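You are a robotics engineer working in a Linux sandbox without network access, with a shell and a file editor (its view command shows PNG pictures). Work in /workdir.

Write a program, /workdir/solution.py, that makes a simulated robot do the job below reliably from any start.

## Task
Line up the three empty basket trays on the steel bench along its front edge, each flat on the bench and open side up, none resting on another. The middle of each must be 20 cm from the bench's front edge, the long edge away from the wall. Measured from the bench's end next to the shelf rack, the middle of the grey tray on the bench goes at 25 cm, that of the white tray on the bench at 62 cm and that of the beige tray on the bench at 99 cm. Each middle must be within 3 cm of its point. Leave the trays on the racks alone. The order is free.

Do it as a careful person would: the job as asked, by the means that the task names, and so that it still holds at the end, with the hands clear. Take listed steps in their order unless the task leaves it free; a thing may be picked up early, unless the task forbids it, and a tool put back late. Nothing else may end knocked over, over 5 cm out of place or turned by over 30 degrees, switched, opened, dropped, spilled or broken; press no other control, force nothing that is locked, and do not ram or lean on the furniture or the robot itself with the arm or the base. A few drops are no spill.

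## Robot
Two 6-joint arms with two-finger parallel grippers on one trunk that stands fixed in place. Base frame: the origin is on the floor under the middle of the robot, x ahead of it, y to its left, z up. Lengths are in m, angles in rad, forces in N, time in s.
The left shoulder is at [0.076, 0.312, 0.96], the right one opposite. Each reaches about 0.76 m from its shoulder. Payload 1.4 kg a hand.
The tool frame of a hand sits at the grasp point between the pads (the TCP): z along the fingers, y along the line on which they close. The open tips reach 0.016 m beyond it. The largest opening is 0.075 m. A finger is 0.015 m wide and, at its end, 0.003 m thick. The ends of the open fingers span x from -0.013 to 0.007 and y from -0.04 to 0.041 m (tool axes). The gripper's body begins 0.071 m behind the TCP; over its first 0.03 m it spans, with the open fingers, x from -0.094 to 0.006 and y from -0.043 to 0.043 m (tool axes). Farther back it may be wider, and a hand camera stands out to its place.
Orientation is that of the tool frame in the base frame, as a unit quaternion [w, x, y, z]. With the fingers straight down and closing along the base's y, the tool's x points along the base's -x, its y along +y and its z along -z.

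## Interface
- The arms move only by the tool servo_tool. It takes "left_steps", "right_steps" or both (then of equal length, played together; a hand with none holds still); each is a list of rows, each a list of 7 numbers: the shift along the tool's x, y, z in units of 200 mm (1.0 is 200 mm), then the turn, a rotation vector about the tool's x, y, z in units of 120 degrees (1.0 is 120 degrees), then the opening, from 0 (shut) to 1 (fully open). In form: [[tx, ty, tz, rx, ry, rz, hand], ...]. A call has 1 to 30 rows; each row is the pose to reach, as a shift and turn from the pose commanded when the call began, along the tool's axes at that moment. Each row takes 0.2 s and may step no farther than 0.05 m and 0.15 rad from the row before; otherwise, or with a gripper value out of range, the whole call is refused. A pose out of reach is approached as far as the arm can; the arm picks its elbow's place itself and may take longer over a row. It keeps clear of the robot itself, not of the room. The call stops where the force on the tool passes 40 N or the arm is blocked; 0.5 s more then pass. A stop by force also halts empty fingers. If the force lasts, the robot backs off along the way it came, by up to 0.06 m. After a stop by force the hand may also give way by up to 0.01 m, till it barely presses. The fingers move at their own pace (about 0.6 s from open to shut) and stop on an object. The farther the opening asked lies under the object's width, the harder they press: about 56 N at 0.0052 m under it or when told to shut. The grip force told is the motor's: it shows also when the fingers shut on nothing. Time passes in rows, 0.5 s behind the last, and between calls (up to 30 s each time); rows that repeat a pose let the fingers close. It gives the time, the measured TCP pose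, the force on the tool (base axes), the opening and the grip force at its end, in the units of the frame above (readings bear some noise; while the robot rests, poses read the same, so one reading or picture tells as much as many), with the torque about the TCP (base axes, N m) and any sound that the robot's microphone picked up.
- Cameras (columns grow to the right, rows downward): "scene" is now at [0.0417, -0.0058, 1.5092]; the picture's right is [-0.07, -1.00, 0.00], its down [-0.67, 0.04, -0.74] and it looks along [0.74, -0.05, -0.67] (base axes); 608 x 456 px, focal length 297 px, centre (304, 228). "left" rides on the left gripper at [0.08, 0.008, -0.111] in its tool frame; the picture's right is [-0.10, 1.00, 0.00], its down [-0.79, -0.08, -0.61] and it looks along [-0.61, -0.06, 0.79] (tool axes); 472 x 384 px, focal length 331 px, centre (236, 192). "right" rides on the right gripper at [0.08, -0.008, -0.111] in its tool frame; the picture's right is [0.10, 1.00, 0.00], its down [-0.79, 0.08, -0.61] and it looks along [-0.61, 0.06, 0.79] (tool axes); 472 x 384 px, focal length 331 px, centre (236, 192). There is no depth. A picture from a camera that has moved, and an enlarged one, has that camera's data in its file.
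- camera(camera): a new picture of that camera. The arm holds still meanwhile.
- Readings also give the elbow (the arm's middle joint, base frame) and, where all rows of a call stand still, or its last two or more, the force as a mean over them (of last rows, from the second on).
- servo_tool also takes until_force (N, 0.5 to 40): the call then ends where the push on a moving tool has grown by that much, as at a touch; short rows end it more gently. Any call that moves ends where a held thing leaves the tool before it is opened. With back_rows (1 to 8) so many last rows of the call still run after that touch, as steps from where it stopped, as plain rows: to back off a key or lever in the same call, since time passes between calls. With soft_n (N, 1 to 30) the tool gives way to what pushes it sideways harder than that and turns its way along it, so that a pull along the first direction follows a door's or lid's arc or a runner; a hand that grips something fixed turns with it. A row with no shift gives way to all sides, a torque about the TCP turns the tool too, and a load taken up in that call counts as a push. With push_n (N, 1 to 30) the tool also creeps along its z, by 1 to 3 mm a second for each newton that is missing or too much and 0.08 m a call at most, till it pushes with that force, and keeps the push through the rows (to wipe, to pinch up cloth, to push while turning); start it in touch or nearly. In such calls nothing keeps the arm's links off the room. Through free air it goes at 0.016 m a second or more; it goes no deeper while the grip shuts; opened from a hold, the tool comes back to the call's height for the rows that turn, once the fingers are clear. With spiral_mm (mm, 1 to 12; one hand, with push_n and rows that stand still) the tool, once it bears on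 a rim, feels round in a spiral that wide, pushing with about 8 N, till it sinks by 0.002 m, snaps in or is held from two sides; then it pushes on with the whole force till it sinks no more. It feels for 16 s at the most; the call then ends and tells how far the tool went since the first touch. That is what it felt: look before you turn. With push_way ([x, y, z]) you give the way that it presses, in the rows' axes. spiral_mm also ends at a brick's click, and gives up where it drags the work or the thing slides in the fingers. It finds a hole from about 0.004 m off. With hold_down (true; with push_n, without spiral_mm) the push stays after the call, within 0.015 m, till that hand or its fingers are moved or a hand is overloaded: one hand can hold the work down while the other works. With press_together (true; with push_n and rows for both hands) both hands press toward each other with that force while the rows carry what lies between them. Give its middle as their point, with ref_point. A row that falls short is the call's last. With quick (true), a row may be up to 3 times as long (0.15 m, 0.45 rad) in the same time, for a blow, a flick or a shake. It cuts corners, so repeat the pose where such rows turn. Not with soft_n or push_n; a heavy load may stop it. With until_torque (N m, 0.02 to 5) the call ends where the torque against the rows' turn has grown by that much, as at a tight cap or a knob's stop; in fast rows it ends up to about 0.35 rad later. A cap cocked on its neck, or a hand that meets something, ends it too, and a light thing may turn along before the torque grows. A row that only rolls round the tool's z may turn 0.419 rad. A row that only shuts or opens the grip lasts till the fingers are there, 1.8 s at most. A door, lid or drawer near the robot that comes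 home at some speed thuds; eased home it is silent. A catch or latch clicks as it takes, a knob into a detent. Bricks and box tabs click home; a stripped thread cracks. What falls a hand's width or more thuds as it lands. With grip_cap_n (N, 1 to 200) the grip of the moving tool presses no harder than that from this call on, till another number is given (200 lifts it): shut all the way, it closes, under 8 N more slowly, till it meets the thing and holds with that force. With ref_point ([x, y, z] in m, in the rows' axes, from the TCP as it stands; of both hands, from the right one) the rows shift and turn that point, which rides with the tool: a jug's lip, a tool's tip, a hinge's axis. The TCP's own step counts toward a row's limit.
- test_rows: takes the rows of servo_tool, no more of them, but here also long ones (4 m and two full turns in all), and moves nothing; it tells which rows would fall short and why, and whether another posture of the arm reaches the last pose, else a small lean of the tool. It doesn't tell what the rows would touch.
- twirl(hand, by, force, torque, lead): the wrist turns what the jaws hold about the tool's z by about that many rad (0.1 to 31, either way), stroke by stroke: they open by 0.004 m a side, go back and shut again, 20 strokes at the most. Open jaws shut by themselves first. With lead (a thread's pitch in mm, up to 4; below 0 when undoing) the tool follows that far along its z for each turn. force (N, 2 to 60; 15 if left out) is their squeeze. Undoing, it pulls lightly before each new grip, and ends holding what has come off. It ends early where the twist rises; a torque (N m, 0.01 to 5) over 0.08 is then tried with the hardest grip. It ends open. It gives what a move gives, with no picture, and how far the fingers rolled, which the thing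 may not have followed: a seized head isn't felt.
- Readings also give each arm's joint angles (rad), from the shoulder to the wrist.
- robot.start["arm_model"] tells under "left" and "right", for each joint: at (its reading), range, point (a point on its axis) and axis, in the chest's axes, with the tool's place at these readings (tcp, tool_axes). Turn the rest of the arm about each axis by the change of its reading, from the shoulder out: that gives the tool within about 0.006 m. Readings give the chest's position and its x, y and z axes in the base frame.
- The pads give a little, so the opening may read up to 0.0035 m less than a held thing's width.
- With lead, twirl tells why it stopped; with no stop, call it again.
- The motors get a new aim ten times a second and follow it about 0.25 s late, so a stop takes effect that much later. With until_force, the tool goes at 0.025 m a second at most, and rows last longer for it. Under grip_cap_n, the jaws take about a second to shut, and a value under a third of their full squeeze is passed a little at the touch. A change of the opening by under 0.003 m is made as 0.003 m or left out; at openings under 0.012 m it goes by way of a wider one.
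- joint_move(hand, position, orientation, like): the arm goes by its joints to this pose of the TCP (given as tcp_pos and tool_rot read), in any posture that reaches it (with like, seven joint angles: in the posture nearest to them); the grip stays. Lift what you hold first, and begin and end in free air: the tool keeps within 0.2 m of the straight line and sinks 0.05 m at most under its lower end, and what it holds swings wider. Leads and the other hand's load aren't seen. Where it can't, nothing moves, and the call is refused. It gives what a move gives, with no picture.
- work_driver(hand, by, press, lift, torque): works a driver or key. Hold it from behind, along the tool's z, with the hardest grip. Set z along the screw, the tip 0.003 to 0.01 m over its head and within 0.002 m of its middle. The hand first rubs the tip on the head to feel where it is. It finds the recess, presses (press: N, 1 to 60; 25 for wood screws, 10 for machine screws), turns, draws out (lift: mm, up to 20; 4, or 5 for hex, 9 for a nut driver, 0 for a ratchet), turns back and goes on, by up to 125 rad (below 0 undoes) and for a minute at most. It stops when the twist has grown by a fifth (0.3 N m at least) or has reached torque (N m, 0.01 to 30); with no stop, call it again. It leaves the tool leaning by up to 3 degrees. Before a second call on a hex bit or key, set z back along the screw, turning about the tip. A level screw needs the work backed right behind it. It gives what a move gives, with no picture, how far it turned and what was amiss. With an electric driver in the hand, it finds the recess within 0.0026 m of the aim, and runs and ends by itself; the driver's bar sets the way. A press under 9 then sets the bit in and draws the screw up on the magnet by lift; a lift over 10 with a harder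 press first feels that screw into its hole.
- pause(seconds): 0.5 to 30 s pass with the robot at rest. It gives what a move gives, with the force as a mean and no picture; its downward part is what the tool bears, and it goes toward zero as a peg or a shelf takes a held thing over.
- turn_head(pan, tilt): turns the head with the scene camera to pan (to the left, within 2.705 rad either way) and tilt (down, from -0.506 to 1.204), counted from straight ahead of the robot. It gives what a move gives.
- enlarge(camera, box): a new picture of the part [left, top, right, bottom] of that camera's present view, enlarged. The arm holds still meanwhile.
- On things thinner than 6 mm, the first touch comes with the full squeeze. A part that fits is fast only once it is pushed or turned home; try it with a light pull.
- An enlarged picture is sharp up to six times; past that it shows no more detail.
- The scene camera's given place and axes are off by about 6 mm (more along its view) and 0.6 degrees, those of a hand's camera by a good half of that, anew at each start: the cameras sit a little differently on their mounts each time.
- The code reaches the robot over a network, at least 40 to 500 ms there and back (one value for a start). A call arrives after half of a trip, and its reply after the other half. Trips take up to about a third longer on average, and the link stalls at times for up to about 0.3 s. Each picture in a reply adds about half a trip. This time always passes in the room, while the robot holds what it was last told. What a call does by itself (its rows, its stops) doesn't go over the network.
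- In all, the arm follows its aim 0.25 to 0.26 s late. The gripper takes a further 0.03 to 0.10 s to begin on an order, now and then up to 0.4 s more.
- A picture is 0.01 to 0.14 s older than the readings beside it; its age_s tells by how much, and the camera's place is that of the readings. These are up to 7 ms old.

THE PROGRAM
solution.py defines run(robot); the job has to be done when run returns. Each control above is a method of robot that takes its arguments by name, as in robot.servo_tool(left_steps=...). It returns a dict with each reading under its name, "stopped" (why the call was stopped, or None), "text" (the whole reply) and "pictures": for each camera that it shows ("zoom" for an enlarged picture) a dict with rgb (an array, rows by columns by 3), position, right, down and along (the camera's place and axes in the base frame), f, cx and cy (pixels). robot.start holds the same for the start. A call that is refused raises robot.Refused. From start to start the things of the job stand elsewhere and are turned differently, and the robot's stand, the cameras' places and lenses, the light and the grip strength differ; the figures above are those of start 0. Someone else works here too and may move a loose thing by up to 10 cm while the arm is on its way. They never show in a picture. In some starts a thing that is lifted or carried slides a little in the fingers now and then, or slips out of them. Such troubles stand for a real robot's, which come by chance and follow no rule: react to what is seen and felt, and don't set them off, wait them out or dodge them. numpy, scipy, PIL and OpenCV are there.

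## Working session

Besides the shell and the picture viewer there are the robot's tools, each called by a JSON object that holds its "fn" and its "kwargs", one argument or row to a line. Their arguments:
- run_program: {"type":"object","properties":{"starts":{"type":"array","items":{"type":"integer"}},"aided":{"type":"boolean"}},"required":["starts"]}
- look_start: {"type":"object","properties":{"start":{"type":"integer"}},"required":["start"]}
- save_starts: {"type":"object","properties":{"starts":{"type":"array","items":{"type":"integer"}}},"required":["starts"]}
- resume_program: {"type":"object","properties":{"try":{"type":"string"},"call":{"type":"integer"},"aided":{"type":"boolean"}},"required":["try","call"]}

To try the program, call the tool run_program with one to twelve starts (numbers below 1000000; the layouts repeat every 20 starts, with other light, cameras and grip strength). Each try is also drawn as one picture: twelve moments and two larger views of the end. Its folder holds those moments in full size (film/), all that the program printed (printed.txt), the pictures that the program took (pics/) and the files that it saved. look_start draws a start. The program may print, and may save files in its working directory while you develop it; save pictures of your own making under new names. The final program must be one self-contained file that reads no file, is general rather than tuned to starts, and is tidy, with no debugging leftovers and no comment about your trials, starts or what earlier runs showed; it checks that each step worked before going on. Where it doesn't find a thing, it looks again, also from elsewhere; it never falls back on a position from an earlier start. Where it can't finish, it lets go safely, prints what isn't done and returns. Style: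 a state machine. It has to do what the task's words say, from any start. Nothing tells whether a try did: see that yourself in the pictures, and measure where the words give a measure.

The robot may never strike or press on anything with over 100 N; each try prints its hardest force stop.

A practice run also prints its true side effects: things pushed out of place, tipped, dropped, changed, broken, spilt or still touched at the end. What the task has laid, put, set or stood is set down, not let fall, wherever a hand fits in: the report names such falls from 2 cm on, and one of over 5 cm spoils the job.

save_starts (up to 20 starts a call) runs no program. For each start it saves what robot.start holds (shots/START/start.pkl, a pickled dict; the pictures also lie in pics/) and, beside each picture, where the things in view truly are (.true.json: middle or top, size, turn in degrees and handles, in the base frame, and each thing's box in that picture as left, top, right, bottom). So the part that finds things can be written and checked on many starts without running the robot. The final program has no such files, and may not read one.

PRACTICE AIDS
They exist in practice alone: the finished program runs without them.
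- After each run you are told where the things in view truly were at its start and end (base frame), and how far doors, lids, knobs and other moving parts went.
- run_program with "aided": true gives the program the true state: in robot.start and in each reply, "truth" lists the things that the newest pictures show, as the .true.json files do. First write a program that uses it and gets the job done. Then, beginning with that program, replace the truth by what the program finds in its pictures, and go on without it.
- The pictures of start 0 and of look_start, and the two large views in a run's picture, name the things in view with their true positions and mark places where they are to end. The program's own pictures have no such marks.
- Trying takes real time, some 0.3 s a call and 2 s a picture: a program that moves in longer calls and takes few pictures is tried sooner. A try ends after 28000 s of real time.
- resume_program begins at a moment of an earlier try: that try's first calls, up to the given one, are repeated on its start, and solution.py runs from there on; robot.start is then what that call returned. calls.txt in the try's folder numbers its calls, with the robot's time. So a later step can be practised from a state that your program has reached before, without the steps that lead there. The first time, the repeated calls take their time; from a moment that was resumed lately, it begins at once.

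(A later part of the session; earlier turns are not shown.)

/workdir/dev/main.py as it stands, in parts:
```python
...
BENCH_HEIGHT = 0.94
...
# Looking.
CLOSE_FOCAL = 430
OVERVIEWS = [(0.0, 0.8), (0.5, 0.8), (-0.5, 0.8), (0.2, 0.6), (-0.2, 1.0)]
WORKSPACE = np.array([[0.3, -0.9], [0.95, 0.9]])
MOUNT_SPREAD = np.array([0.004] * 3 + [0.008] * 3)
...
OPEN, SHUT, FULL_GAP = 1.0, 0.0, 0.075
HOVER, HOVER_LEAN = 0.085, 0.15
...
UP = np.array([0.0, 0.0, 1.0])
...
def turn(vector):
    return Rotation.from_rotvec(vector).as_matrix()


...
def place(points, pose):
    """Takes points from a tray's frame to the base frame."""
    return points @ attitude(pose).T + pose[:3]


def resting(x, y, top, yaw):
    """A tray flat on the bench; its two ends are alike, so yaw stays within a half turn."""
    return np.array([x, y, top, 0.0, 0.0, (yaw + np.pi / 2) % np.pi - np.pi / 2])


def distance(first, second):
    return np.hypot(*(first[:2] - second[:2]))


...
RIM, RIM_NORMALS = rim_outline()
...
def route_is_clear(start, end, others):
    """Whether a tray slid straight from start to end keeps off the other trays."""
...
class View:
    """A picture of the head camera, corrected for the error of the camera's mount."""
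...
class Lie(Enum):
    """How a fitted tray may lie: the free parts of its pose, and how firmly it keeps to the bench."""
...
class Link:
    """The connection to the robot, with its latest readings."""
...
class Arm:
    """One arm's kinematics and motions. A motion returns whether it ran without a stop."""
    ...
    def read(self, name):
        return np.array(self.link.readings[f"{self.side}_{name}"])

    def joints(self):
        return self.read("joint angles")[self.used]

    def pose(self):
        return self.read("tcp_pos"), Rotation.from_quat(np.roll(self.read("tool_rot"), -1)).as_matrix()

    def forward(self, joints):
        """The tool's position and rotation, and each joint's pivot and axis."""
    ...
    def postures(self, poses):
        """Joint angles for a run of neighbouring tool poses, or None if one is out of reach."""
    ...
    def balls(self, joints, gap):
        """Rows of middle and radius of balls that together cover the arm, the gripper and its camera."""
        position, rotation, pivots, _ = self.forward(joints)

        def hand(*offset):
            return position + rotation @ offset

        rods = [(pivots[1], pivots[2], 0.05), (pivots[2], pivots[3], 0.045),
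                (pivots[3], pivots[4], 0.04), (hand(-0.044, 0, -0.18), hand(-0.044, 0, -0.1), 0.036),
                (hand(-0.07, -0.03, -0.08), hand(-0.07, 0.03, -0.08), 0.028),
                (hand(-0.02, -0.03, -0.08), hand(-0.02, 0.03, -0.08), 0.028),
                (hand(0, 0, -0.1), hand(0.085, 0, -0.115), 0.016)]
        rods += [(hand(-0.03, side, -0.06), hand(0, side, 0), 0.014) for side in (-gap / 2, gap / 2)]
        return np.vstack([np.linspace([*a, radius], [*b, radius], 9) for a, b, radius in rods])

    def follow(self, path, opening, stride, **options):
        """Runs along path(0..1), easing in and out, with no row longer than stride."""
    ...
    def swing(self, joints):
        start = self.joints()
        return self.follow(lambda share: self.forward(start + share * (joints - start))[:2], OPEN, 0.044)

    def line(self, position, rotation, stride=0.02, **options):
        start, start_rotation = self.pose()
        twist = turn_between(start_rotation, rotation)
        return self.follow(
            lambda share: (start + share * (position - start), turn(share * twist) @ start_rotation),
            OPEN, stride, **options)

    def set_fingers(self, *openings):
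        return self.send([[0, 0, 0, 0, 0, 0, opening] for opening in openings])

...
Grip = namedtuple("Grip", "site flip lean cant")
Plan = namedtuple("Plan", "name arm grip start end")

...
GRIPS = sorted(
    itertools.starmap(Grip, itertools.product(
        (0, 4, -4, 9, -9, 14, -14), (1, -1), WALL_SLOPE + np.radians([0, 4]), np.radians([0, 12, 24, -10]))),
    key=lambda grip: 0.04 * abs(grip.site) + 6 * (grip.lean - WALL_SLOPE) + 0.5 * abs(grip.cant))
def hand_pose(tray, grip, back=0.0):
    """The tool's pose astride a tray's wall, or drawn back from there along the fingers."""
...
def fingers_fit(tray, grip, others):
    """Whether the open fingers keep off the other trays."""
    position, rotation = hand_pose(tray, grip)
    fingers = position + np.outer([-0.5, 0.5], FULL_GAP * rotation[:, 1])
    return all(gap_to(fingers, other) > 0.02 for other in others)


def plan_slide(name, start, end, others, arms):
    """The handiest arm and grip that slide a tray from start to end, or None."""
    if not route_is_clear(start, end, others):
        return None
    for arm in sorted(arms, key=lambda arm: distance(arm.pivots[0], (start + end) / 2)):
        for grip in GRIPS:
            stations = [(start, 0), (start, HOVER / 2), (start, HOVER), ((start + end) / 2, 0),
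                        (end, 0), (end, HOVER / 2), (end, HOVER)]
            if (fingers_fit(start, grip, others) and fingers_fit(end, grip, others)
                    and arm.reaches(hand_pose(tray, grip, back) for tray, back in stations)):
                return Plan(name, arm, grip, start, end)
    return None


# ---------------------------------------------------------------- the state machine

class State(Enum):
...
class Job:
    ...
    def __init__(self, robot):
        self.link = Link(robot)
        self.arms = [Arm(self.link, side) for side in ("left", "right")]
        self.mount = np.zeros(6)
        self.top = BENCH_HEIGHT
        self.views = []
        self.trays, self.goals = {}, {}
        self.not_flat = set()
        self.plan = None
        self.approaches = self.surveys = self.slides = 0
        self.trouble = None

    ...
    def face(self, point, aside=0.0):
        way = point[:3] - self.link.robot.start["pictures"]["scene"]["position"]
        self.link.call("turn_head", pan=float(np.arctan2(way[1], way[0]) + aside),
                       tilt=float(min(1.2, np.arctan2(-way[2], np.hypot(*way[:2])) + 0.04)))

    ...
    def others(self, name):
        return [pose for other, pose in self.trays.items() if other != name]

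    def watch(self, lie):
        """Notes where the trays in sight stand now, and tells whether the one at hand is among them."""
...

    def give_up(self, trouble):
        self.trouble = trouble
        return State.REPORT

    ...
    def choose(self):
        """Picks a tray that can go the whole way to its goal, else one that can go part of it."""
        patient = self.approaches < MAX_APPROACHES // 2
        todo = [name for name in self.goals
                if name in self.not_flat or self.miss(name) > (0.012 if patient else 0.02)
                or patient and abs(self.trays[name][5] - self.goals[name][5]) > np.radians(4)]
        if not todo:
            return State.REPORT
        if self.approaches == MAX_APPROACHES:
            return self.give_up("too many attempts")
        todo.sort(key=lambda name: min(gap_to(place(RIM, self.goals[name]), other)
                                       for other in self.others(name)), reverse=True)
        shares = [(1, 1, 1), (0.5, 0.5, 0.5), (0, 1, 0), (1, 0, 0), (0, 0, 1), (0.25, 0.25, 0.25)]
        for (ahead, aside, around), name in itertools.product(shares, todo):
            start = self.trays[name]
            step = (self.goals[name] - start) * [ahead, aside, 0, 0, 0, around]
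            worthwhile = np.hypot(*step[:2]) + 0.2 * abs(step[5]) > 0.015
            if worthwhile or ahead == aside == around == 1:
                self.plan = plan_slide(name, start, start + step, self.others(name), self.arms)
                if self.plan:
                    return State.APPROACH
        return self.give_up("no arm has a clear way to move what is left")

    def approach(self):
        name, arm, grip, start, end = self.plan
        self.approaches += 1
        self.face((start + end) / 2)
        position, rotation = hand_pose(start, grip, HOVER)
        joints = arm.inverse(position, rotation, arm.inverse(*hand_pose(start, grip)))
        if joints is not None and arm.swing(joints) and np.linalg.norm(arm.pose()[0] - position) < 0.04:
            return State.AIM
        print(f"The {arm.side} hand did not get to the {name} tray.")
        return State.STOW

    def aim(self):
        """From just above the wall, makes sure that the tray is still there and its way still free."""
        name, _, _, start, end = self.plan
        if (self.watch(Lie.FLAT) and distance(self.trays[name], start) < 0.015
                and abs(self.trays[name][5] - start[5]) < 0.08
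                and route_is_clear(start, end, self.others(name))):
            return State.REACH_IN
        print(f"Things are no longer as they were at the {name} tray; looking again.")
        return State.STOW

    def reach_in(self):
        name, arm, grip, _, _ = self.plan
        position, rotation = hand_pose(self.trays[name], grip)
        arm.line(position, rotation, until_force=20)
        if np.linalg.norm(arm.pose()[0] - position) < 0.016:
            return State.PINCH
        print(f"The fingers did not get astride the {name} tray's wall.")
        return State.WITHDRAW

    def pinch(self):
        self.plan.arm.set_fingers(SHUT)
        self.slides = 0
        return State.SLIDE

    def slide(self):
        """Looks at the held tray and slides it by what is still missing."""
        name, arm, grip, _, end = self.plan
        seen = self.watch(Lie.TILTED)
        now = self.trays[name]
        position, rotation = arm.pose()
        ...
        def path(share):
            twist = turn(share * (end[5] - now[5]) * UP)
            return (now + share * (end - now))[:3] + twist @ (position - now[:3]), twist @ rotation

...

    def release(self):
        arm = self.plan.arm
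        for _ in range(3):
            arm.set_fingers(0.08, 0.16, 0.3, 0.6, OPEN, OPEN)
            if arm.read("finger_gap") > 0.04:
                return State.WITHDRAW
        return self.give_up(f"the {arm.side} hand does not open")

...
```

```bash
cd /workdir && cat dev/trace.py dev/reach.py dev/offline.py dev/util.py; ls runs
```

```text
# ---- development trace
import time as _time
_plain_run = run
def run(robot):
    out = open("trace.txt", "w")
    def wrap(name):
        fn = getattr(Job, "_o_" + name, None) or getattr(Job, name)
        setattr(Job, "_o_" + name, fn)
        def inner(self):
            t0 = _time.process_time()
            nxt = fn(self)
            r = self.link.readings
            line = f"{r['time_s']:6.1f} cpu{_time.process_time()-t0:4.1f} {name}->{nxt.name}"
            if name == "choose" and self.plan and nxt is State.APPROACH:
                p = self.plan
                line += f" {p.name} {p.arm.side} site {p.grip.site} flip {p.grip.flip} lean {np.degrees(p.grip.lean):.0f} cant {np.degrees(p.grip.cant):.0f} {p.start[[0,1,5]].round(3)} -> {p.end[[0,1,5]].round(3)}"
            if name in ("aim", "reach_in", "pinch", "slide", "release", "withdraw", "approach"):
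                a = self.plan.arm
                z = a.pose()[1][:, 2]
                line += f" tcp {a.pose()[0].round(3)} lean {np.degrees(np.arctan2(z[0], -z[2])):.1f} F {a.read('wrist_force')} gap {a.read('finger_gap')}"
                if name in ("aim", "slide"): line += f" seen {SEEN.get(self.plan.name)}"
                if r.get("truth"):
                    ts = [t for t in r["truth"] if t["name"] == "basket tray"]
                    if ts:
                        t = min(ts, key=lambda t: distance(np.array(t["centre"]), self.trays[self.plan.name]))
                        line += f" TRUE {t['centre']} yaw {t['yaw']} tilt {t['tilt']} {t['foot_top_z']}"
            if name in ("survey", "inspect"):
                line += f" top {self.top:.4f} " + str({k: v[[0,1,5]].round(3).tolist() for k, v in self.trays.items()})
            if name == "measure_bench": line += " " + str({k: v[[0,1,5]].round(3).tolist() for k, v in self.goals.items()})
            print(line, file=out, flush=True)
            return nxt
        setattr(Job, name, inner)
    for s in State:
        if s is not State.END: wrap(s.name.lower())
    if not hasattr(Job, "_o_watch"):
        Job._o_watch = Job.watch
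        Link._o_call = Link.call
    def watch(self, lie):
        ok = Job._o_watch(self, lie)
        SEEN[self.plan.name] = self.trays[self.plan.name][[0,1,5]].round(3) if ok else None
        return ok
    Job.watch = watch
    def call(self, control, **kw):
        r = Link._o_call(self, control, **kw)
        odd = [l[:200] for l in r["text"].split("\n") if any(w in l for w in ("reach", "sound", "stop", "short", "thud"))]
        if r["stopped"] or odd: print("      !!", control, r["stopped"], odd, file=out, flush=True)
        return r
    Link.call = call
    _plain_run(robot)
SEEN = {}
import sys,time,pickle; sys.path.insert(0,'.')
import numpy as np, solution as S
class R: pass
r=R(); r.start=pickle.load(open('shots/0/start.pkl','rb')); link=S.Link(r); arms=[S.Arm(link,h) for h in ('left','right')]
print(arms[0].forward(S.PARK)[0])
t0=time.time(); low=9
for x in (0.42,0.48,0.55,0.62,0.68,0.73,0.78):
    row=[]
    for y in np.arange(0.0,0.72,0.1):
        st=S.resting(x,y,0.94,0); en=S.resting(0.573 if x>0.65 else 0.523,y,0.94,0)
        p=S.plan_slide('a',st,en,[],arms)
        row.append('       ----      ' if p is None else '%s %3d %2d %2.0f %3.0f |'%(p.arm.side[0],p.grip.site,p.grip.flip,np.degrees(p.grip.lean),np.degrees(p.grip.cant)))
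        if p:
            q=p.arm.inverse(*S.hand_pose(st,p.grip,S.HOVER),p.arm.inverse(*S.hand_pose(st,p.grip)))
            for k in np.linspace(0,1,20):
                P,Rr=p.arm.forward(S.PARK+k*(q-S.PARK))[:2]
                for o in ((0,.04,.016),(0,-.04,.016),(0.1,0,-0.09),(-0.094,0.043,-0.071),(-0.094,-0.043,-0.071)):
                    w=P+Rr@o
                    if w[0]>0.2: low=min(low,w[2])
    print(x,' '.join(row))
print('lowest',low,time.time()-t0)
import sys,time,pickle; sys.path.insert(0,'.')
import numpy as np, solution as S
np.set_printoptions(precision=1,suppress=True,linewidth=200)
class R: pass
def balls(st,rd):
    r=R(); r.start=st; link=S.Link(r); link.readings.update(rd)
    return np.vstack([a.balls(a.joints(),a.read("finger_gap")) for a in [S.Arm(link,h) for h in ("left","right")]])
cal={}
for s in [0,1,2,3,6,9,10,15,18,19]:
    t0=time.time()
    log=pickle.load(open(f'runs/003_start{s}/log.pkl','rb'))
    st=log[0][1]; bl=balls(st,log[1][1])
    tr=sorted([t for t in st['truth'] if t['name']=='basket tray'],key=lambda t:-t['centre'][1])
    b=[t for t in st['truth'] if 'bench' in t['name']][0]['top']
    m=np.zeros(6)
    W=S.View(log[2][1]['pictures']['scene'],m,bl); Z=[S.View(x['pictures']['zoom'],m,bl) for n,x in log if n=='zoom']
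    fits=[f for f in [S.fit_rim(W,g,S.Lie.UNCALIBRATED) for g in S.rim_candidates(W,0.94,*S.WORKSPACE,np.radians(np.arange(-90,90,3)),16)] if f]
    d=lambda f,t:S.distance(f.pose,np.array(t['centre']))
    bad=[f.merit for f in fits if min(d(f,t) for t in tr)>=0.1]
    found=sorted(S.find_trays(W,0.94),key=lambda f:-f[1])
    print(s,'wide',[round(float(max([f.merit for f in fits if d(f,t)<0.03]+[0])),2) for t in tr],'bad',round(max(bad+[0]),2),end=' ')
    if len(found)!=3: print('FAIL'); continue
    z=[S.track_tray(v,0.94,f,S.Lie.UNCALIBRATED) for v,f in zip(Z,found)]
    print(S.name_trays([np.median(S.floor_colours(v,f),0) for v,f in zip(Z,z)])==dict(grey=0,white=1,beige=2),end=' ')
    m,top,P=S.calibrate([W]+Z,[(W,k,f) for k,f in enumerate(found)]+[(Z[k],k,f) for k,f in enumerate(z)],m,0.94,found)
    cal[s]=(m,top,st)
    h,fr=S.front_edge([W]+Z,top,P); e=[S.left_end(v,top,P,h,fr) for v in (Z[0],W)]
    ax=S.turn(h*S.UP)
    G=[ax@[fr+0.2,e[0]-a,0] for a in (0.25,0.62,0.99)]
    T=[np.array([b[0]-0.25,b[1]+d]) for d in (0.6,0.23,-0.14)]
    z=[S.track_tray(v,top,f,S.Lie.TILTED) for v,f in zip(Z,P)]
    print('top %.1f'%((top-0.94)*1000),'abs %.1f'%max([S.distance(p,np.array(t['centre']))*1000 for p,t in zip(P,tr)]),'end diff',e[1] and round((e[1]-e[0])*1000,1),
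      'rel',np.ravel([((g[:2]-p[:2])-(tt-t['centre'][:2]))*1000 for g,p,t,tt in zip(G,z,tr,T)]),'foot',np.array([S.place(S.FOOT,p)[:,2].max()-top for p in z])*1000)
rng=np.random.default_rng(0)
for s in (0,9):
    m,top,st=cal[s]; out=[];nb=[]
    for n,(tag,r,rd) in enumerate(pickle.load(open(f'runs/004_start{s}/log.pkl','rb'))):
        v=S.View(r['pictures']['zoom'],m,balls(st,rd))
        tr=sorted([t for t in r['truth'] if t['name']=='basket tray'],key=lambda t:np.linalg.norm(np.array(t['centre'][:2])-rd[('left' if n<10 else 'right')+'_tcp_pos'][:2]))
        for k,t in enumerate(tr):
            p=S.resting(*t['centre'][:2],top,np.radians(t['yaw'])); errs=[]
            for j in range(4):
                a=rng.uniform(0,6.3); g=p+(j>0)*np.array([0.1*np.cos(a),0.1*np.sin(a),0,0,0,rng.uniform(-.3,.3)])
                f=S.track_tray(v,top,g,S.Lie.TILTED if k==0 and tag in('shut','slid') else S.Lie.FLAT)
                errs.append(-1 if f is None else int(S.distance(f,p)*1000))
            (out if k==0 else nb).append(errs if len(set(errs))>1 else errs[0])
    print(s,out,'\n  nb',nb)
import numpy as np, cv2, json, pickle
from PIL import Image
def loadpic(path):
    p=json.load(open(path+'.json')); p['rgb']=np.array(Image.open(path+'.png').convert('RGB'))
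    for k in ('position','right','down','along'): p[k]=np.array(p[k])
    return p
def proj(p,X):
    d=np.asarray(X)-p['position']
    z=d@p['along']
    return np.stack([p['cx']+p['f']*(d@p['right'])/z,p['cy']+p['f']*(d@p['down'])/z],-1)
def back(p,uv,z):
    uv=np.asarray(uv,float)
    d=p['along']+((uv[...,0:1]-p['cx'])*p['right']+(uv[...,1:2]-p['cy'])*p['down'])/p['f']
    return p['position']+d*((z-p['position'][2])/d[...,2:3])
002_start0
003_start0
003_start1
003_start10
003_start15
003_start18
003_start19
003_start2
003_start3
003_start6
003_start9
004_start0
004_start9
005_start10
005_start3
005_start9
```

```bash
cd /workdir && cat runs/005_start3/trace.txt | cut -c1-230 | head -40; ls runs/005_start3/pics | head -40; ls dev; python -c "
import pickle,numpy as np
s=pickle.load(open('shots/0/start.pkl','rb'))
for k,v in s['arm_model']['left'].items(): print(k,np.round(v,3).tolist())
"
```

```text
   8.7 cpu 0.0 stow->SURVEY
  17.1 cpu 0.7 survey->MEASURE_BENCH top 0.9384 {'grey': [0.599, 0.327, 0.087], 'white': [0.617, -0.099, -0.001], 'beige': [0.583, -0.424, -0.089]}
  19.3 cpu 0.0 measure_bench->CHOOSE {'grey': [0.524, 0.268, -0.001], 'white': [0.524, -0.102, -0.001], 'beige': [0.523, -0.472, -0.001]}
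  19.3 cpu 0.0 choose->APPROACH beige right site 0 flip 1 lean 16 cant 0 [ 0.583 -0.424 -0.089] -> [ 0.523 -0.472 -0.001]
  25.8 cpu 0.0 approach->AIM tcp [ 0.385 -0.408  1.076] lean 24.3 F [-2.6  0.8 -2.4] gap 0.075 TRUE [0.58, -0.42, 0.978] yaw -5.0 tilt 0 [0.94, 1.016]
  25.8 cpu 0.2 aim->REACH_IN tcp [ 0.385 -0.408  1.076] lean 24.3 F [-2.6  0.8 -2.4] gap 0.075 seen [ 0.583 -0.424 -0.091] TRUE [0.58, -0.42, 0.978] yaw -5.0 tilt 0 [0.94, 1.016]
  30.6 cpu 0.0 reach_in->PINCH tcp [ 0.412 -0.408  1.001] lean 16.8 F [-1.6  0.4  2.7] gap 0.075 TRUE [0.58, -0.42, 0.978] yaw -5.0 tilt 0 [0.94, 1.016]
  32.3 cpu 0.0 pinch->SLIDE tcp [ 0.413 -0.409  0.999] lean 16.7 F [ 0.9 -1.   1.6] gap 0.0019 TRUE [0.587, -0.424, 0.978] yaw -6.0 tilt 0 [0.94, 1.016]
  36.4 cpu 0.2 slide->SLIDE tcp [ 0.35 -0.47  1.  ] lean 17.0 F [0.7 1.6 0.1] gap 0.0019 seen [ 0.589 -0.429 -0.111] TRUE [0.526, -0.463, 0.978] yaw 0.0 tilt 0 [0.94, 1.016]
  38.4 cpu 0.2 slide->SLIDE tcp [ 0.346 -0.474  1.   ] lean 17.0 F [1.9 1.3 1.6] gap 0.0019 seen [ 0.528 -0.468  0.004] TRUE [0.521, -0.467, 0.978] yaw 0.0 tilt 0 [0.94, 1.016]
  38.4 cpu 0.2 slide->RELEASE tcp [ 0.346 -0.474  1.   ] lean 17.0 F [1.9 1.3 1.6] gap 0.0019 seen [ 0.524 -0.472  0.004] TRUE [0.521, -0.467, 0.978] yaw 0.0 tilt 0 [0.94, 1.016]
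  42.0 cpu 0.0 release->WITHDRAW tcp [ 0.343 -0.474  0.998] lean 16.6 F [ 2.3 -0.9  1.4] gap 0.0747 TRUE [0.521, -0.467, 0.978] yaw 0.0 tilt 0 [0.94, 1.016]
  44.2 cpu 0.0 withdraw->STOW tcp [ 0.319 -0.474  1.071] lean 23.1 F [ 3.7 -2.4  1.3] gap 0.0747 TRUE [0.521, -0.467, 0.978] yaw 0.0 tilt 0 [0.94, 1.016]
  47.0 cpu 0.0 stow->INSPECT
  53.7 cpu 0.3 inspect->CHOOSE top 0.9384 {'grey': [0.599, 0.327, 0.087], 'white': [0.618, -0.099, -0.001], 'beige': [0.524, -0.472, 0.003]}
  53.7 cpu 0.0 choose->APPROACH white right site 0 flip -1 lean 16 cant 0 [ 0.618 -0.099 -0.001] -> [ 0.524 -0.102 -0.001]
  64.9 cpu 0.0 approach->AIM tcp [ 0.42  -0.102  1.076] lean 24.2 F [-2.5 -2.2 -3.4] gap 0.0747 TRUE [0.614, -0.096, 0.978] yaw 0.0 tilt 0 [0.94, 1.016]
  64.9 cpu 0.2 aim->STOW tcp [ 0.42  -0.102  1.076] lean 24.2 F [-2.5 -2.2 -3.4] gap 0.0747 seen None TRUE [0.614, -0.096, 0.978] yaw 0.0 tilt 0 [0.94, 1.016]
  74.5 cpu 0.0 stow->INSPECT
  80.7 cpu 0.2 inspect->CHOOSE top 0.9384 {'grey': [0.599, 0.327, 0.088], 'white': [0.618, -0.099, -0.0], 'beige': [0.524, -0.472, 0.002]}
  80.7 cpu 0.0 choose->APPROACH white right site 0 flip -1 lean 16 cant 0 [ 0.618 -0.099 -0.   ] -> [ 0.524 -0.102 -0.001]
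  92.0 cpu 0.0 approach->AIM tcp [ 0.422 -0.102  1.08 ] lean 24.8 F [-3.2 -3.9 -3.4] gap 0.0747 TRUE [0.614, -0.096, 0.978] yaw 0.0 tilt 0 [0.94, 1.016]
  92.0 cpu 0.2 aim->STOW tcp [ 0.422 -0.102  1.08 ] lean 24.8 F [-3.2 -3.9 -3.4] gap 0.0747 seen None TRUE [0.614, -0.096, 0.978] yaw 0.0 tilt 0 [0.94, 1.016]
 101.8 cpu 0.0 stow->INSPECT
 108.0 cpu 0.2 inspect->CHOOSE top 0.9384 {'grey': [0.599, 0.327, 0.088], 'white': [0.618, -0.099, -0.0], 'beige': [0.523, -0.472, 0.004]}
 108.0 cpu 0.0 choose->APPROACH white right site 0 flip -1 lean 16 cant 0 [ 0.618 -0.099 -0.   ] -> [ 0.524 -0.102 -0.001]
 119.4 cpu 0.0 approach->AIM tcp [ 0.423 -0.104  1.082] lean 24.8 F [3.8 2.8 4.1] gap 0.0747 TRUE [0.614, -0.096, 0.978] yaw 0.0 tilt 0 [0.94, 1.016]
 119.4 cpu 0.2 aim->STOW tcp [ 0.423 -0.104  1.082] lean 24.8 F [3.8 2.8 4.1] gap 0.0747 seen None TRUE [0.614, -0.096, 0.978] yaw 0.0 tilt 0 [0.94, 1.016]
 129.0 cpu 0.0 stow->INSPECT
 135.4 cpu 0.2 inspect->CHOOSE top 0.9384 {'grey': [0.599, 0.327, 0.087], 'white': [0.618, -0.099, -0.002], 'beige': [0.524, -0.472, 0.002]}
 135.4 cpu 0.0 choose->APPROACH white right site 0 flip -1 lean 16 cant 0 [ 0.618 -0.099 -0.002] -> [ 0.524 -0.102 -0.001]
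 146.7 cpu 0.0 approach->AIM tcp [ 0.425 -0.103  1.08 ] lean 25.1 F [ 0.  -1.9 -1.2] gap 0.0747 TRUE [0.614, -0.096, 0.978] yaw 0.0 tilt 0 [0.94, 1.016]
 146.7 cpu 0.2 aim->STOW tcp [ 0.425 -0.103  1.08 ] lean 25.1 F [ 0.  -1.9 -1.2] gap 0.0747 seen None TRUE [0.614, -0.096, 0.978] yaw 0.0 tilt 0 [0.94, 1.016]
 156.3 cpu 0.0 stow->INSPECT
 162.5 cpu 0.3 inspect->CHOOSE top 0.9384 {'grey': [0.599, 0.327, 0.087], 'white': [0.618, -0.099, 0.0], 'beige': [0.524, -0.472, 0.003]}
 162.5 cpu 0.0 choose->APPROACH white right site 0 flip -1 lean 16 cant 0 [ 0.618 -0.099  0.   ] -> [ 0.524 -0.102 -0.001]
 173.8 cpu 0.0 approach->AIM tcp [ 0.422 -0.101  1.08 ] lean 24.9 F [2.9 2.2 2.5] gap 0.0747 TRUE [0.614, -0.096, 0.978] yaw 0.0 tilt 0 [0.94, 1.016]
 173.8 cpu 0.2 aim->STOW tcp [ 0.422 -0.101  1.08 ] lean 24.9 F [2.9 2.2 2.5] gap 0.0747 seen None TRUE [0.614, -0.096, 0.978] yaw 0.0 tilt 0 [0.94, 1.016]
 183.4 cpu 0.0 stow->INSPECT
 189.8 cpu 0.3 inspect->CHOOSE top 0.9384 {'grey': [0.599, 0.327, 0.087], 'white': [0.618, -0.099, -0.001], 'beige': [0.524, -0.472, 0.004]}
000_left.json
000_left.png
000_right.json
000_right.png
000_scene.json
000_scene.png
005_scene.json
005_scene.png
007_zoom.json
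007_zoom.png
009_zoom.json
009_zoom.png
012_zoom.json
012_zoom.png
014_zoom.json
014_zoom.png
018_zoom.json
018_zoom.png
022_zoom.json
022_zoom.png
025_zoom.json
025_zoom.png
027_zoom.json
027_zoom.png
034_zoom.json
034_zoom.png
036_zoom.json
036_zoom.png
038_zoom.json
038_zoom.png
044_zoom.json
044_zoom.png
049_zoom.json
049_zoom.png
052_zoom.json
052_zoom.png
054_zoom.json
054_zoom.png
059_zoom.json
059_zoom.png
corner.py
dbg.py
disc.pkl
disc.py
fitmodel.py
front.py
kin.py
main.py
model.pkl
offline.py
reach.py
trace.py
util.py
at [-0.618, 0.114, 0.0, 1.494, 1.526, 1.578, -0.616]
range [[-2.583, 3.019], [-1.536, 2.059], [0.0, 0.0], [0.035, 3.054], [-1.536, 1.536], [0.035, 3.107], [-2.059, 2.059]]
point [[0.06, 0.3, -0.041], [0.076, 0.312, 0.0], [0.076, 0.312, 0.0], [0.101, 0.329, 0.262], [0.302, 0.472, 0.313], [0.335, 0.496, 0.239], [0.303, 0.473, 0.204]]
axis [[0.0, 0.0, -1.0], [-0.58, 0.815, 0.0], [0.0, 0.0, 0.0], [-0.58, 0.815, 0.0], [-0.58, 0.815, 0.0], [0.815, 0.58, 0.007], [-0.002, -0.011, 1.0]]Traceback (most recent call last):
  File "<string>", line 4, in <module>
    for k,v in s['arm_model']['left'].items(): print(k,np.round(v,3).tolist())
                                                       ~~~~~~~~^^^^^
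    return _wrapfunc(a, 'round', decimals=decimals, out=out)
    return _wrapit(obj, method, *args, **kwds)
    result = getattr(arr, method)(*args, **kwds)
numpy._core._exceptions._UFuncOutputCastingError: Cannot cast ufunc 'multiply' output from dtype('float64') to dtype('bool') with casting rule 'same_kind'
```

```bash
cd /workdir && python - <<'E'
import pickle,numpy as np
s=pickle.load(open('shots/0/start.pkl','rb'))
print(np.round(s['arm_model']['right']['axis'],2).tolist())
E
python - <<'E'
import re
p='/workdir/dev/main.py'
s=open(p).read()
s=s.replace('''        position, rotation, pivots, _ = self.forward(joints)

        def hand(*offset):
            return position + rotation @ offset

        rods = [(pivots[1], pivots[2], 0.05), (pivots[2], pivots[3], 0.045),
                (pivots[3], pivots[4], 0.04), (hand(-0.044, 0, -0.18), hand(-0.044, 0, -0.1), 0.036),
''','''        position, rotation, (_, shoulder, elbow, wrist, roll, _), axes = self.forward(joints)
        crank = elbow + 0.22 * np.cross(wrist - elbow, axes[2])

        def hand(*offset):
            return position + rotation @ offset

        rods = [(shoulder, elbow, 0.045), (elbow, crank, 0.045), (crank, wrist, 0.032), (wrist, roll, 0.04),
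                (hand(-0.044, 0, -0.18), hand(-0.044, 0, -0.1), 0.036),
''')
open(p,'w').write(s)
E
cp dev/main.py solution.py
cat > dev/mask.py <<'E'
import sys,pickle; sys.path.insert(0,'.')
import numpy as np, cv2, solution as S
from PIL import Image
class R: pass
def balls(st,rd):
    r=R(); r.start=st; link=S.Link(r); link.readings.update(rd)
    return np.vstack([a.balls(a.joints(),a.read("finger_gap")) for a in [S.Arm(link,h) for h in ("left","right")]])
tiles=[]
for s,idx in ((0,(0,12)),(9,(0,12))):
    st=pickle.load(open(f'runs/003_start{s}/log.pkl','rb'))[0][1]
    log=pickle.load(open(f'runs/004_start{s}/log.pkl','rb'))
    for n in idx:
        tag,r,rd=log[n]
        v=S.View(r['pictures']['zoom'],np.zeros(6),balls(st,rd))
        im=v.rgb.copy(); im[v.clear<0.5]=im[v.clear<0.5]*0.7+[70,0,0]
        tiles.append(cv2.resize(im.clip(0,255).astype(np.uint8),(608,456)))
Image.fromarray(np.vstack([np.hstack(tiles[:2]),np.hstack(tiles[2:])])).save('dev/mask.png')
E
python dev/mask.py
```

```text
[[0.0, 0.0, 1.0], [0.59, 0.81, 0.0], [0.0, 0.0, 0.0], [0.59, 0.81, 0.0], [0.59, 0.81, 0.0], [-0.81, 0.59, -0.01], [0.0, -0.01, -1.0]]
```

View /workdir/dev/mask.png

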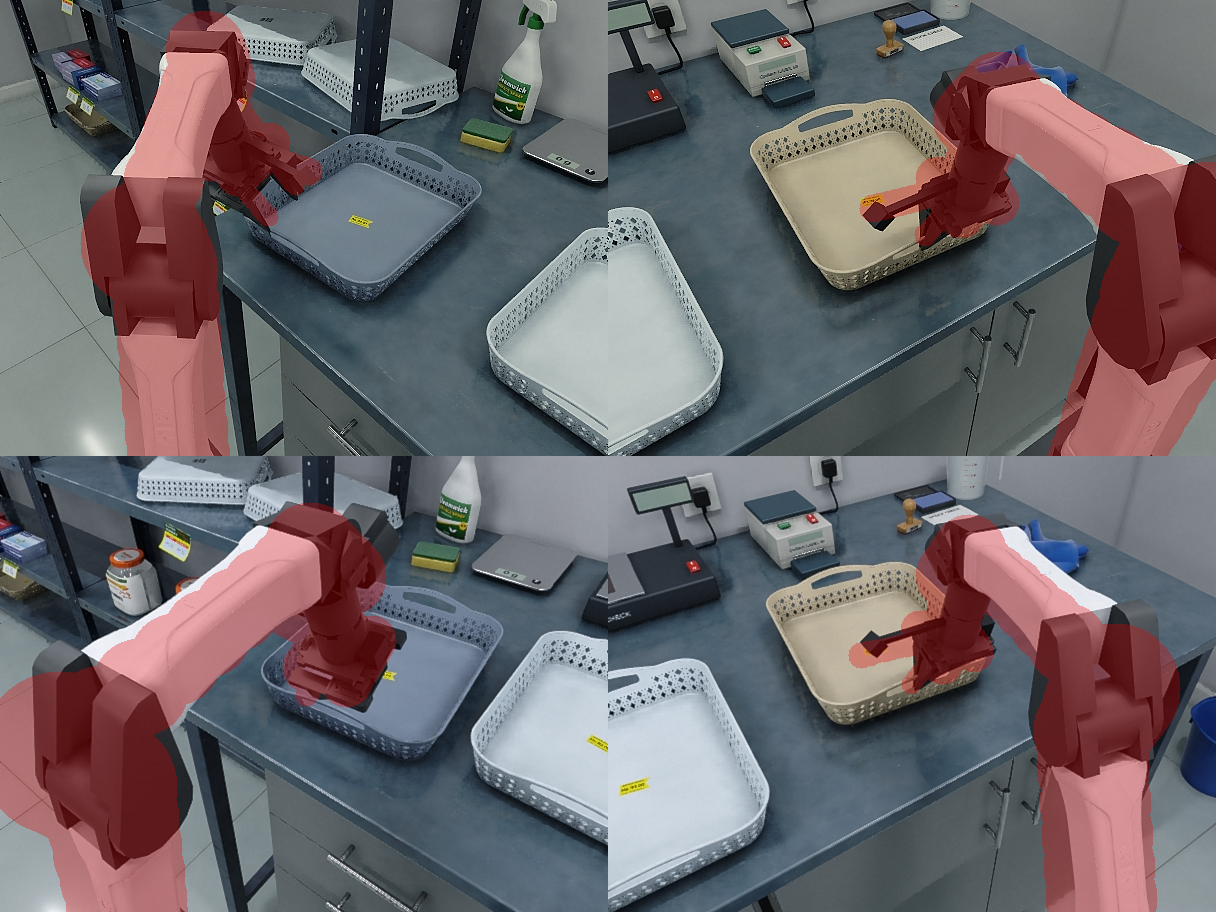

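```bash
cd /workdir && sed -i 's/crank = elbow + 0.22 \*/crank = elbow + 0.24 */; s/(crank, wrist, 0.032)/(crank, wrist, 0.036)/' dev/main.py && cp dev/main.py solution.py && cat > dev/vis.py <<'E'
import sys,time,pickle; sys.path.insert(0,'.')
import numpy as np, solution as S
class R: pass
r=R(); r.start=pickle.load(open('shots/0/start.pkl','rb')); link=S.Link(r); arms=[S.Arm(link,h) for h in ('left','right')]
eye=np.array(r.start['pictures']['scene']['position'])
def vis(tray,balls):
    rays=S.place(S.RIM,tray)-eye; rays/=np.linalg.norm(rays,axis=1,keepdims=True)
    ways=balls[:,:3]-eye
    off=np.sum(ways**2,1)-(rays@ways.T)**2
    return np.mean((off>balls[:,3]**2).all(axis=1))
for x in (0.523,0.573,0.62,0.67,0.72):
  for y in (0.0,0.1,0.2,0.3,0.45):
    t=S.resting(x,y,0.94,0); out=[]
    for arm in arms:
      res=[]
      for g in S.GRIPS:
        q=arm.postures([S.hand_pose(t,g),S.hand_pose(t,g,S.HOVER/2),S.hand_pose(t,g,S.HOVER)])
        if q: res.append((g,vis(t,arm.balls(q[0],0)),vis(t,arm.balls(q[2],0.075))))
      f=lambda r:'s%d f%d l%.0f c%.0f %.2f/%.2f'%(r[0].site,r[0].flip,np.degrees(r[0].lean),np.degrees(r[0].cant),r[1],r[2])
      if res: out.append(arm.side[0]+' n%d first '%len(res)+f(res[0])+' best '+f(max(res,key=lambda r:min(r[1:]))))
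    print(x,y,' || '.join(out))
E
python dev/vis.py
```

```text
0.523 0.0 l n39 first s0 f1 l16 c12 0.74/0.63 best s-14 f-1 l20 c-10 0.90/0.98 || r n39 first s0 f-1 l16 c12 0.74/0.63 best s14 f1 l20 c-10 0.89/0.97
0.523 0.1 l n52 first s0 f1 l16 c0 0.73/0.58 best s-14 f-1 l20 c-10 0.95/1.00 || r n30 first s0 f-1 l16 c24 0.74/0.68 best s14 f1 l20 c-10 0.86/0.93
0.523 0.2 l n74 first s0 f1 l16 c0 0.68/0.66 best s-14 f-1 l16 c0 0.94/1.00 || r n20 first s4 f-1 l16 c24 0.76/0.70 best s9 f-1 l20 c12 0.77/0.75
0.523 0.3 l n76 first s0 f1 l16 c0 0.70/0.66 best s-14 f-1 l16 c12 0.95/1.00 || r n2 first s14 f1 l20 c-10 0.70/0.75 best s14 f1 l20 c-10 0.70/0.75
0.523 0.45 l n59 first s0 f-1 l16 c0 0.78/0.88 best s-14 f-1 l16 c24 0.94/1.00
0.573 0.0 l n40 first s0 f1 l16 c12 0.72/0.54 best s-14 f-1 l20 c-10 0.88/0.98 || r n40 first s0 f-1 l16 c12 0.73/0.52 best s14 f1 l20 c-10 0.88/0.97
0.573 0.1 l n56 first s0 f1 l16 c0 0.70/0.52 best s-14 f-1 l20 c-10 0.94/1.00 || r n27 first s0 f-1 l16 c24 0.75/0.61 best s14 f1 l16 c-10 0.86/0.92
0.573 0.2 l n76 first s0 f1 l16 c0 0.65/0.63 best s-14 f-1 l16 c0 0.94/1.00 || r n16 first s14 f1 l16 c0 0.68/0.75 best s14 f1 l20 c-10 0.76/0.87
0.573 0.3 l n84 first s0 f1 l16 c0 0.68/0.66 best s-14 f-1 l20 c12 0.95/1.00
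0.573 0.45 l n62 first s0 f1 l16 c0 0.73/0.75 best s-14 f-1 l16 c24 0.94/1.00
0.62 0.0 l n37 first s0 f1 l16 c12 0.70/0.48 best s-14 f-1 l20 c-10 0.88/0.98 || r n37 first s0 f-1 l16 c12 0.73/0.45 best s14 f1 l20 c-10 0.88/0.97
0.62 0.1 l n55 first s0 f1 l16 c0 0.69/0.47 best s-14 f-1 l20 c-10 0.94/1.00 || r n23 first s4 f-1 l16 c24 0.72/0.57 best s14 f1 l20 c-10 0.86/0.92
0.62 0.2 l n76 first s0 f1 l16 c0 0.62/0.62 best s-14 f-1 l16 c0 0.94/1.00 || r n7 first s14 f1 l20 c0 0.69/0.79 best s14 f1 l20 c-10 0.76/0.87
0.62 0.3 l n84 first s0 f1 l16 c0 0.66/0.70 best s-14 f-1 l16 c12 0.94/1.00
0.62 0.45 l n68 first s0 f1 l16 c0 0.72/0.73 best s-14 f-1 l16 c24 0.94/1.00
0.67 0.0 l n32 first s0 f1 l16 c24 0.58/0.66 best s-14 f-1 l20 c-10 0.87/0.97 || r n32 first s0 f-1 l16 c24 0.58/0.66 best s14 f1 l20 c-10 0.87/0.96
0.67 0.1 l n53 first s0 f-1 l16 c0 0.68/0.63 best s-14 f-1 l20 c0 0.88/0.98 || r n16 first s14 f-1 l16 c0 0.66/0.66 best s14 f1 l20 c-10 0.85/0.93
0.67 0.2 l n77 first s0 f1 l16 c0 0.56/0.67 best s-14 f-1 l20 c0 0.94/1.00
0.67 0.3 l n85 first s0 f1 l16 c0 0.64/0.75 best s-14 f-1 l16 c12 0.94/1.00
0.67 0.45 l n66 first s0 f1 l16 c0 0.72/0.77 best s-14 f-1 l16 c24 0.94/1.00
0.72 0.0 l n18 first s-4 f-1 l16 c-10 0.64/0.71 best s-9 f-1 l20 c-10 0.84/0.85 || r n18 first s4 f1 l16 c-10 0.64/0.70 best s14 f1 l16 c12 0.81/0.89
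0.72 0.1 l n42 first s0 f-1 l16 c0 0.65/0.66 best s-9 f-1 l16 c-10 0.84/0.88
0.72 0.2 l n69 first s0 f1 l16 c0 0.51/0.62 best s-14 f-1 l20 c12 0.88/0.98
0.72 0.3 l n84 first s0 f1 l16 c0 0.59/0.77 best s-14 f-1 l20 c12 0.94/1.00
0.72 0.45 l n58 first s0 f1 l16 c0 0.65/0.77 best s-9 f-1 l20 c12 0.85/0.92
```

```bash
cd /workdir && python - <<'E'
p='/workdir/dev/main.py'
s=open(p).read()
a=s.index('def plan_slide(')
b=s.index('# ---------------------------------------------------------------- the state machine')
s=s[:a]+'''def share_in_sight(tray, eye, balls):
    """The share of a tray's rim that the balls of an arm leave in sight of the eye."""
    rays = place(RIM, tray) - eye
    ways = balls[:, :3] - eye
    along = rays @ ways.T / np.linalg.norm(rays, axis=1, keepdims=True)
    return np.mean(np.all(np.sum(ways ** 2, axis=1) - along ** 2 > balls[:, 3] ** 2, axis=1))


def plans_to_slide(name, start, end, others, arms, eye):
    """The arms and grips that slide a tray from start to end in good sight, the handiest first."""
    if not route_is_clear(start, end, others):
        return
    middle = (start + end) / 2
    stations = [(start, 0), (start, HOVER / 2), (start, HOVER), (middle, 0),
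                (end, 0), (end, HOVER / 2), (end, HOVER)]
    grips = [grip for grip in GRIPS if fingers_fit(start, grip, others) and fingers_fit(end, grip, others)]
    for arm, grip in itertools.product(sorted(arms, key=lambda arm: distance(arm.pivots[0], middle)), grips):
        postures = arm.postures(hand_pose(tray, grip, back) for tray, back in stations)
        if postures and all(share_in_sight(tray, eye, arm.balls(joints, FULL_GAP)) > GOOD_SIGHT
                            for (tray, _), joints in zip(stations, postures)):
            yield Plan(name, arm, grip, start, end, postures[2])


'''+s[b:]
s=s.replace('Plan = namedtuple("Plan", "name arm grip start end")','Plan = namedtuple("Plan", "name arm grip start end hover")')
s=s.replace('CLOSE_FOCAL = 430\n','CLOSE_FOCAL = 430\nGOOD_SIGHT = 0.58\n')
s=s.replace('''                self.plan = plan_slide(name, start, start + step, self.others(name), self.arms)
                if self.plan:
                    return State.APPROACH
''','''                plans = plans_to_slide(name, start, start + step, self.others(name), self.arms, self.eye)
                self.plan = next((plan for plan in plans if hold_of(plan) not in self.failed), None)
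                if self.plan:
                    return State.APPROACH
        if self.failed:
            self.failed.clear()
            return State.CHOOSE
''')
s=s.replace('''def share_in_sight(''','''def hold_of(plan):
    return plan.name, plan.arm.side, plan.grip.site, plan.grip.flip


def share_in_sight(''')
s=s.replace('''        self.mount = np.zeros(6)
        self.top = BENCH_HEIGHT
''','''        self.eye = np.array(robot.start["pictures"]["scene"]["position"])
        self.mount = np.zeros(6)
        self.top = BENCH_HEIGHT
''')
s=s.replace('''        self.not_flat = set()
        self.plan = None
''','''        self.not_flat, self.failed = set(), set()
        self.plan = None
''')
s=s.replace('''        way = point[:3] - self.link.robot.start["pictures"]["scene"]["position"]
''','''        way = point[:3] - self.eye
''')
s=s.replace('''    def give_up(self, trouble):''','''    def fail(self, what, then):
        """Notes that the present hold did not work, so that the next attempt takes another."""
        print(f"At the {self.plan.name} tray, {what}.")
        self.failed.add(hold_of(self.plan))
        return then

    def give_up(self, trouble):''')
a=s.index('    def approach(self):')
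b=s.index('    def release(self):')
s=s[:a]+'''    def approach(self):
        plan = self.plan
        self.approaches += 1
        self.face((plan.start + plan.end) / 2)
        if plan.arm.swing(plan.hover) and np.abs(plan.arm.joints() - plan.hover).max() < 0.15:
            return State.AIM
        return self.fail("the hand did not arrive", State.STOW)

    def aim(self):
        """From just above the wall, makes sure that the tray is still there and its way still free."""
        name, _, _, start, end, _ = self.plan
        if not self.watch(Lie.FLAT):
            return self.fail("the rim is not in sight", State.STOW)
        now = self.trays[name]
        if (distance(now, start) < 0.015 and abs(now[5] - start[5]) < 0.08
                and route_is_clear(start, end, self.others(name))):
            return State.REACH_IN
        print(f"At the {name} tray, something has moved.")
        return State.STOW

    def reach_in(self):
        name, arm, grip, *_ = self.plan
        position, rotation = hand_pose(self.trays[name], grip)
        arm.line(position, rotation, until_force=20)
        if np.linalg.norm(arm.pose()[0] - position) < 0.016:
            return State.PINCH
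        return self.fail("the fingers did not get astride the wall", State.WITHDRAW)

    def pinch(self):
        self.plan.arm.set_fingers(SHUT)
        self.slides = 0
        return State.SLIDE

    def slide(self):
        """Looks at the held tray and slides it by what is still missing."""
        name, arm, grip, _, end, _ = self.plan
        seen = self.watch(Lie.TILTED)
        now = self.trays[name]
        position, rotation = arm.pose()
        holding = 0.0006 < arm.read("finger_gap") < 0.012
        if not (seen and holding and distance(hand_pose(now, grip)[0], position) < 0.035):
            return self.fail("the wall is not held as it should be", State.RELEASE)
        there = distance(now, end) < 0.004 and abs(end[5] - now[5]) < np.radians(1.5)
        if there or self.slides == 4 or not route_is_clear(now, end, self.others(name)):
            return State.RELEASE

        def path(share):
            twist = turn(share * (end[5] - now[5]) * UP)
            return (now + share * (end - now))[:3] + twist @ (position - now[:3]), twist @ rotation

        self.slides += 1
        if not arm.follow(path, SHUT, 0.012):
            return self.fail("the slide was stopped", State.RELEASE)
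        self.trays[name] = end
        return State.SLIDE

'''+s[b:]
open(p,'w').write(s)
E
cp dev/main.py solution.py
cat > dev/reach.py <<'E'
import sys,time,pickle; sys.path.insert(0,'.')
import numpy as np, solution as S
class R: pass
r=R(); r.start=pickle.load(open('shots/0/start.pkl','rb')); link=S.Link(r); arms=[S.Arm(link,h) for h in ('left','right')]
eye=np.array(r.start['pictures']['scene']['position'])
print(arms[0].forward(S.PARK)[0])
t0=time.time(); low=9
for x in (0.42,0.48,0.55,0.62,0.68,0.73,0.76,0.78):
    row=[]
    for y in np.arange(0.0,0.72,0.1):
        st=S.resting(x,y,0.94,0); en=S.resting(0.573 if x>0.65 else 0.523,y,0.94,0)
        p=next(S.plans_to_slide('a',st,en,[],arms,eye),None)
        row.append('       ----      ' if p is None else '%s %3d %2d %2.0f %3.0f |'%(p.arm.side[0],p.grip.site,p.grip.flip,np.degrees(p.grip.lean),np.degrees(p.grip.cant)))
        if p:
            q=p.hover
            for k in np.linspace(0,1,20):
                P,Rr=p.arm.forward(S.PARK+k*(q-S.PARK))[:2]
                for o in ((0,.04,.016),(0,-.04,.016),(0.1,0,-0.09),(-0.094,0.043,-0.071),(-0.094,-0.043,-0.071)):
                    w=P+Rr@o
                    if w[0]>0.2: low=min(low,w[2])
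    print(x,' '.join(row))
print('lowest',low,time.time()-t0)
E
python dev/reach.py; python - <<'E'
import json,glob
import numpy as np
for s in range(20):
    t=json.load(open(glob.glob(f'/workdir/shots/{s}/pics/*scene.true.json')[0]))
    t=t if isinstance(t,list) else t['things']
    tr=sorted([x for x in t if x['name']=='basket tray'],key=lambda t:-t['centre'][1])
    b=[x for x in t if 'bench' in x['name']][0]['top']
    print(s,b[:2],[x['centre'][:2] for x in tr])
E
```

```text
[0.09402444 0.57899044 1.10072714]
0.42 l   0  1 16  12 | l   0  1 16  12 | l   0 -1 16 -10 | l   0  1 16   0 | l   0  1 16 -10 | l   0 -1 16  12 | l   0 -1 16  12 | l   0 -1 16  24 |
0.48 l   0  1 16  12 | l   0  1 16  12 | l   0  1 16   0 | l   0  1 16   0 | l   0  1 16   0 | l   0 -1 16   0 | l   0 -1 16  12 | l   0 -1 16  24 |
0.55 l   0  1 16  24 | l   0  1 16  12 | l   0  1 16   0 | l   0  1 16   0 | l   0  1 16   0 | l   0 -1 16   0 | l   0 -1 16  12 | l   0 -1 16  24 |
0.62 l   0  1 16  24 | l   0  1 16  12 | l   0  1 16   0 | l   0  1 16   0 | l   0  1 16   0 | l   0 -1 16   0 | l   0 -1 16  12 | l   4 -1 16  24 |
0.68 l  -4  1 16  24 | l   0 -1 16 -10 | l   0 -1 16   0 | l   0  1 16   0 | l   0  1 16   0 | l   0  1 16 -10 | l   0 -1 16  24 | l  14 -1 16   0 |
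0.73 l  -9 -1 16 -10 | l   0 -1 16 -10 | l   0 -1 16   0 | l   0 -1 16   0 | l   0  1 16   0 | l   0  1 16 -10 | l  14 -1 16 -10 |        ----      
0.76 l  -9 -1 20 -10 | l  -9 -1 16 -10 | l   0 -1 16 -10 | l   4 -1 16 -10 | l  -4  1 16 -10 | l   4 -1 20  24 | l  14 -1 20 -10 |        ----      
0.78        ----       l  -9 -1 20 -10 | l   0 -1 20 -10 | l   4 -1 20   0 | l  -4  1 20 -10 |        ----              ----              ----      
lowest 1.0289210420773092 5.37894606590271
0 [0.773, -0.127] [[0.576, 0.53], [0.626, 0.084], [0.573, -0.341]]
1 [0.773, -0.377] [[0.58, 0.311], [0.624, -0.133], [0.601, -0.557]]
2 [0.773, -0.127] [[0.6, 0.486], [0.622, 0.113], [0.598, -0.297]]
3 [0.773, -0.327] [[0.595, 0.328], [0.614, -0.096], [0.58, -0.42]]
4 [0.773, -0.277] [[0.609, 0.384], [0.619, -0.059], [0.604, -0.401]]
5 [0.773, -0.377] [[0.561, 0.291], [0.623, -0.138], [0.605, -0.574]]
6 [0.823, -0.277] [[0.625, 0.413], [0.644, -0.037], [0.666, -0.374]]
7 [0.773, -0.327] [[0.56, 0.334], [0.621, -0.097], [0.601, -0.476]]
8 [0.773, -0.327] [[0.601, 0.332], [0.614, -0.091], [0.618, -0.52]]
9 [0.823, -0.177] [[0.629, 0.372], [0.674, 0.037], [0.662, -0.367]]
10 [0.773, -0.377] [[0.582, 0.175], [0.592, -0.162], [0.548, -0.604]]
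11 [0.773, -0.277] [[0.568, 0.377], [0.626, -0.061], [0.593, -0.473]]
12 [0.773, -0.327] [[0.597, 0.316], [0.618, -0.108], [0.601, -0.554]]
13 [0.773, -0.327] [[0.588, 0.32], [0.62, -0.09], [0.565, -0.535]]
14 [0.773, -0.377] [[0.611, 0.304], [0.599, -0.133], [0.587, -0.486]]
15 [0.773, -0.227] [[0.602, 0.451], [0.593, 0.003], [0.599, -0.391]]
16 [0.773, -0.327] [[0.598, 0.33], [0.623, -0.081], [0.617, -0.461]]
17 [0.773, -0.227] [[0.602, 0.394], [0.601, -0.003], [0.563, -0.458]]
18 [0.773, -0.377] [[0.554, 0.287], [0.597, -0.129], [0.606, -0.471]]
19 [0.823, -0.277] [[0.652, 0.343], [0.649, -0.031], [0.66, -0.423]]
```

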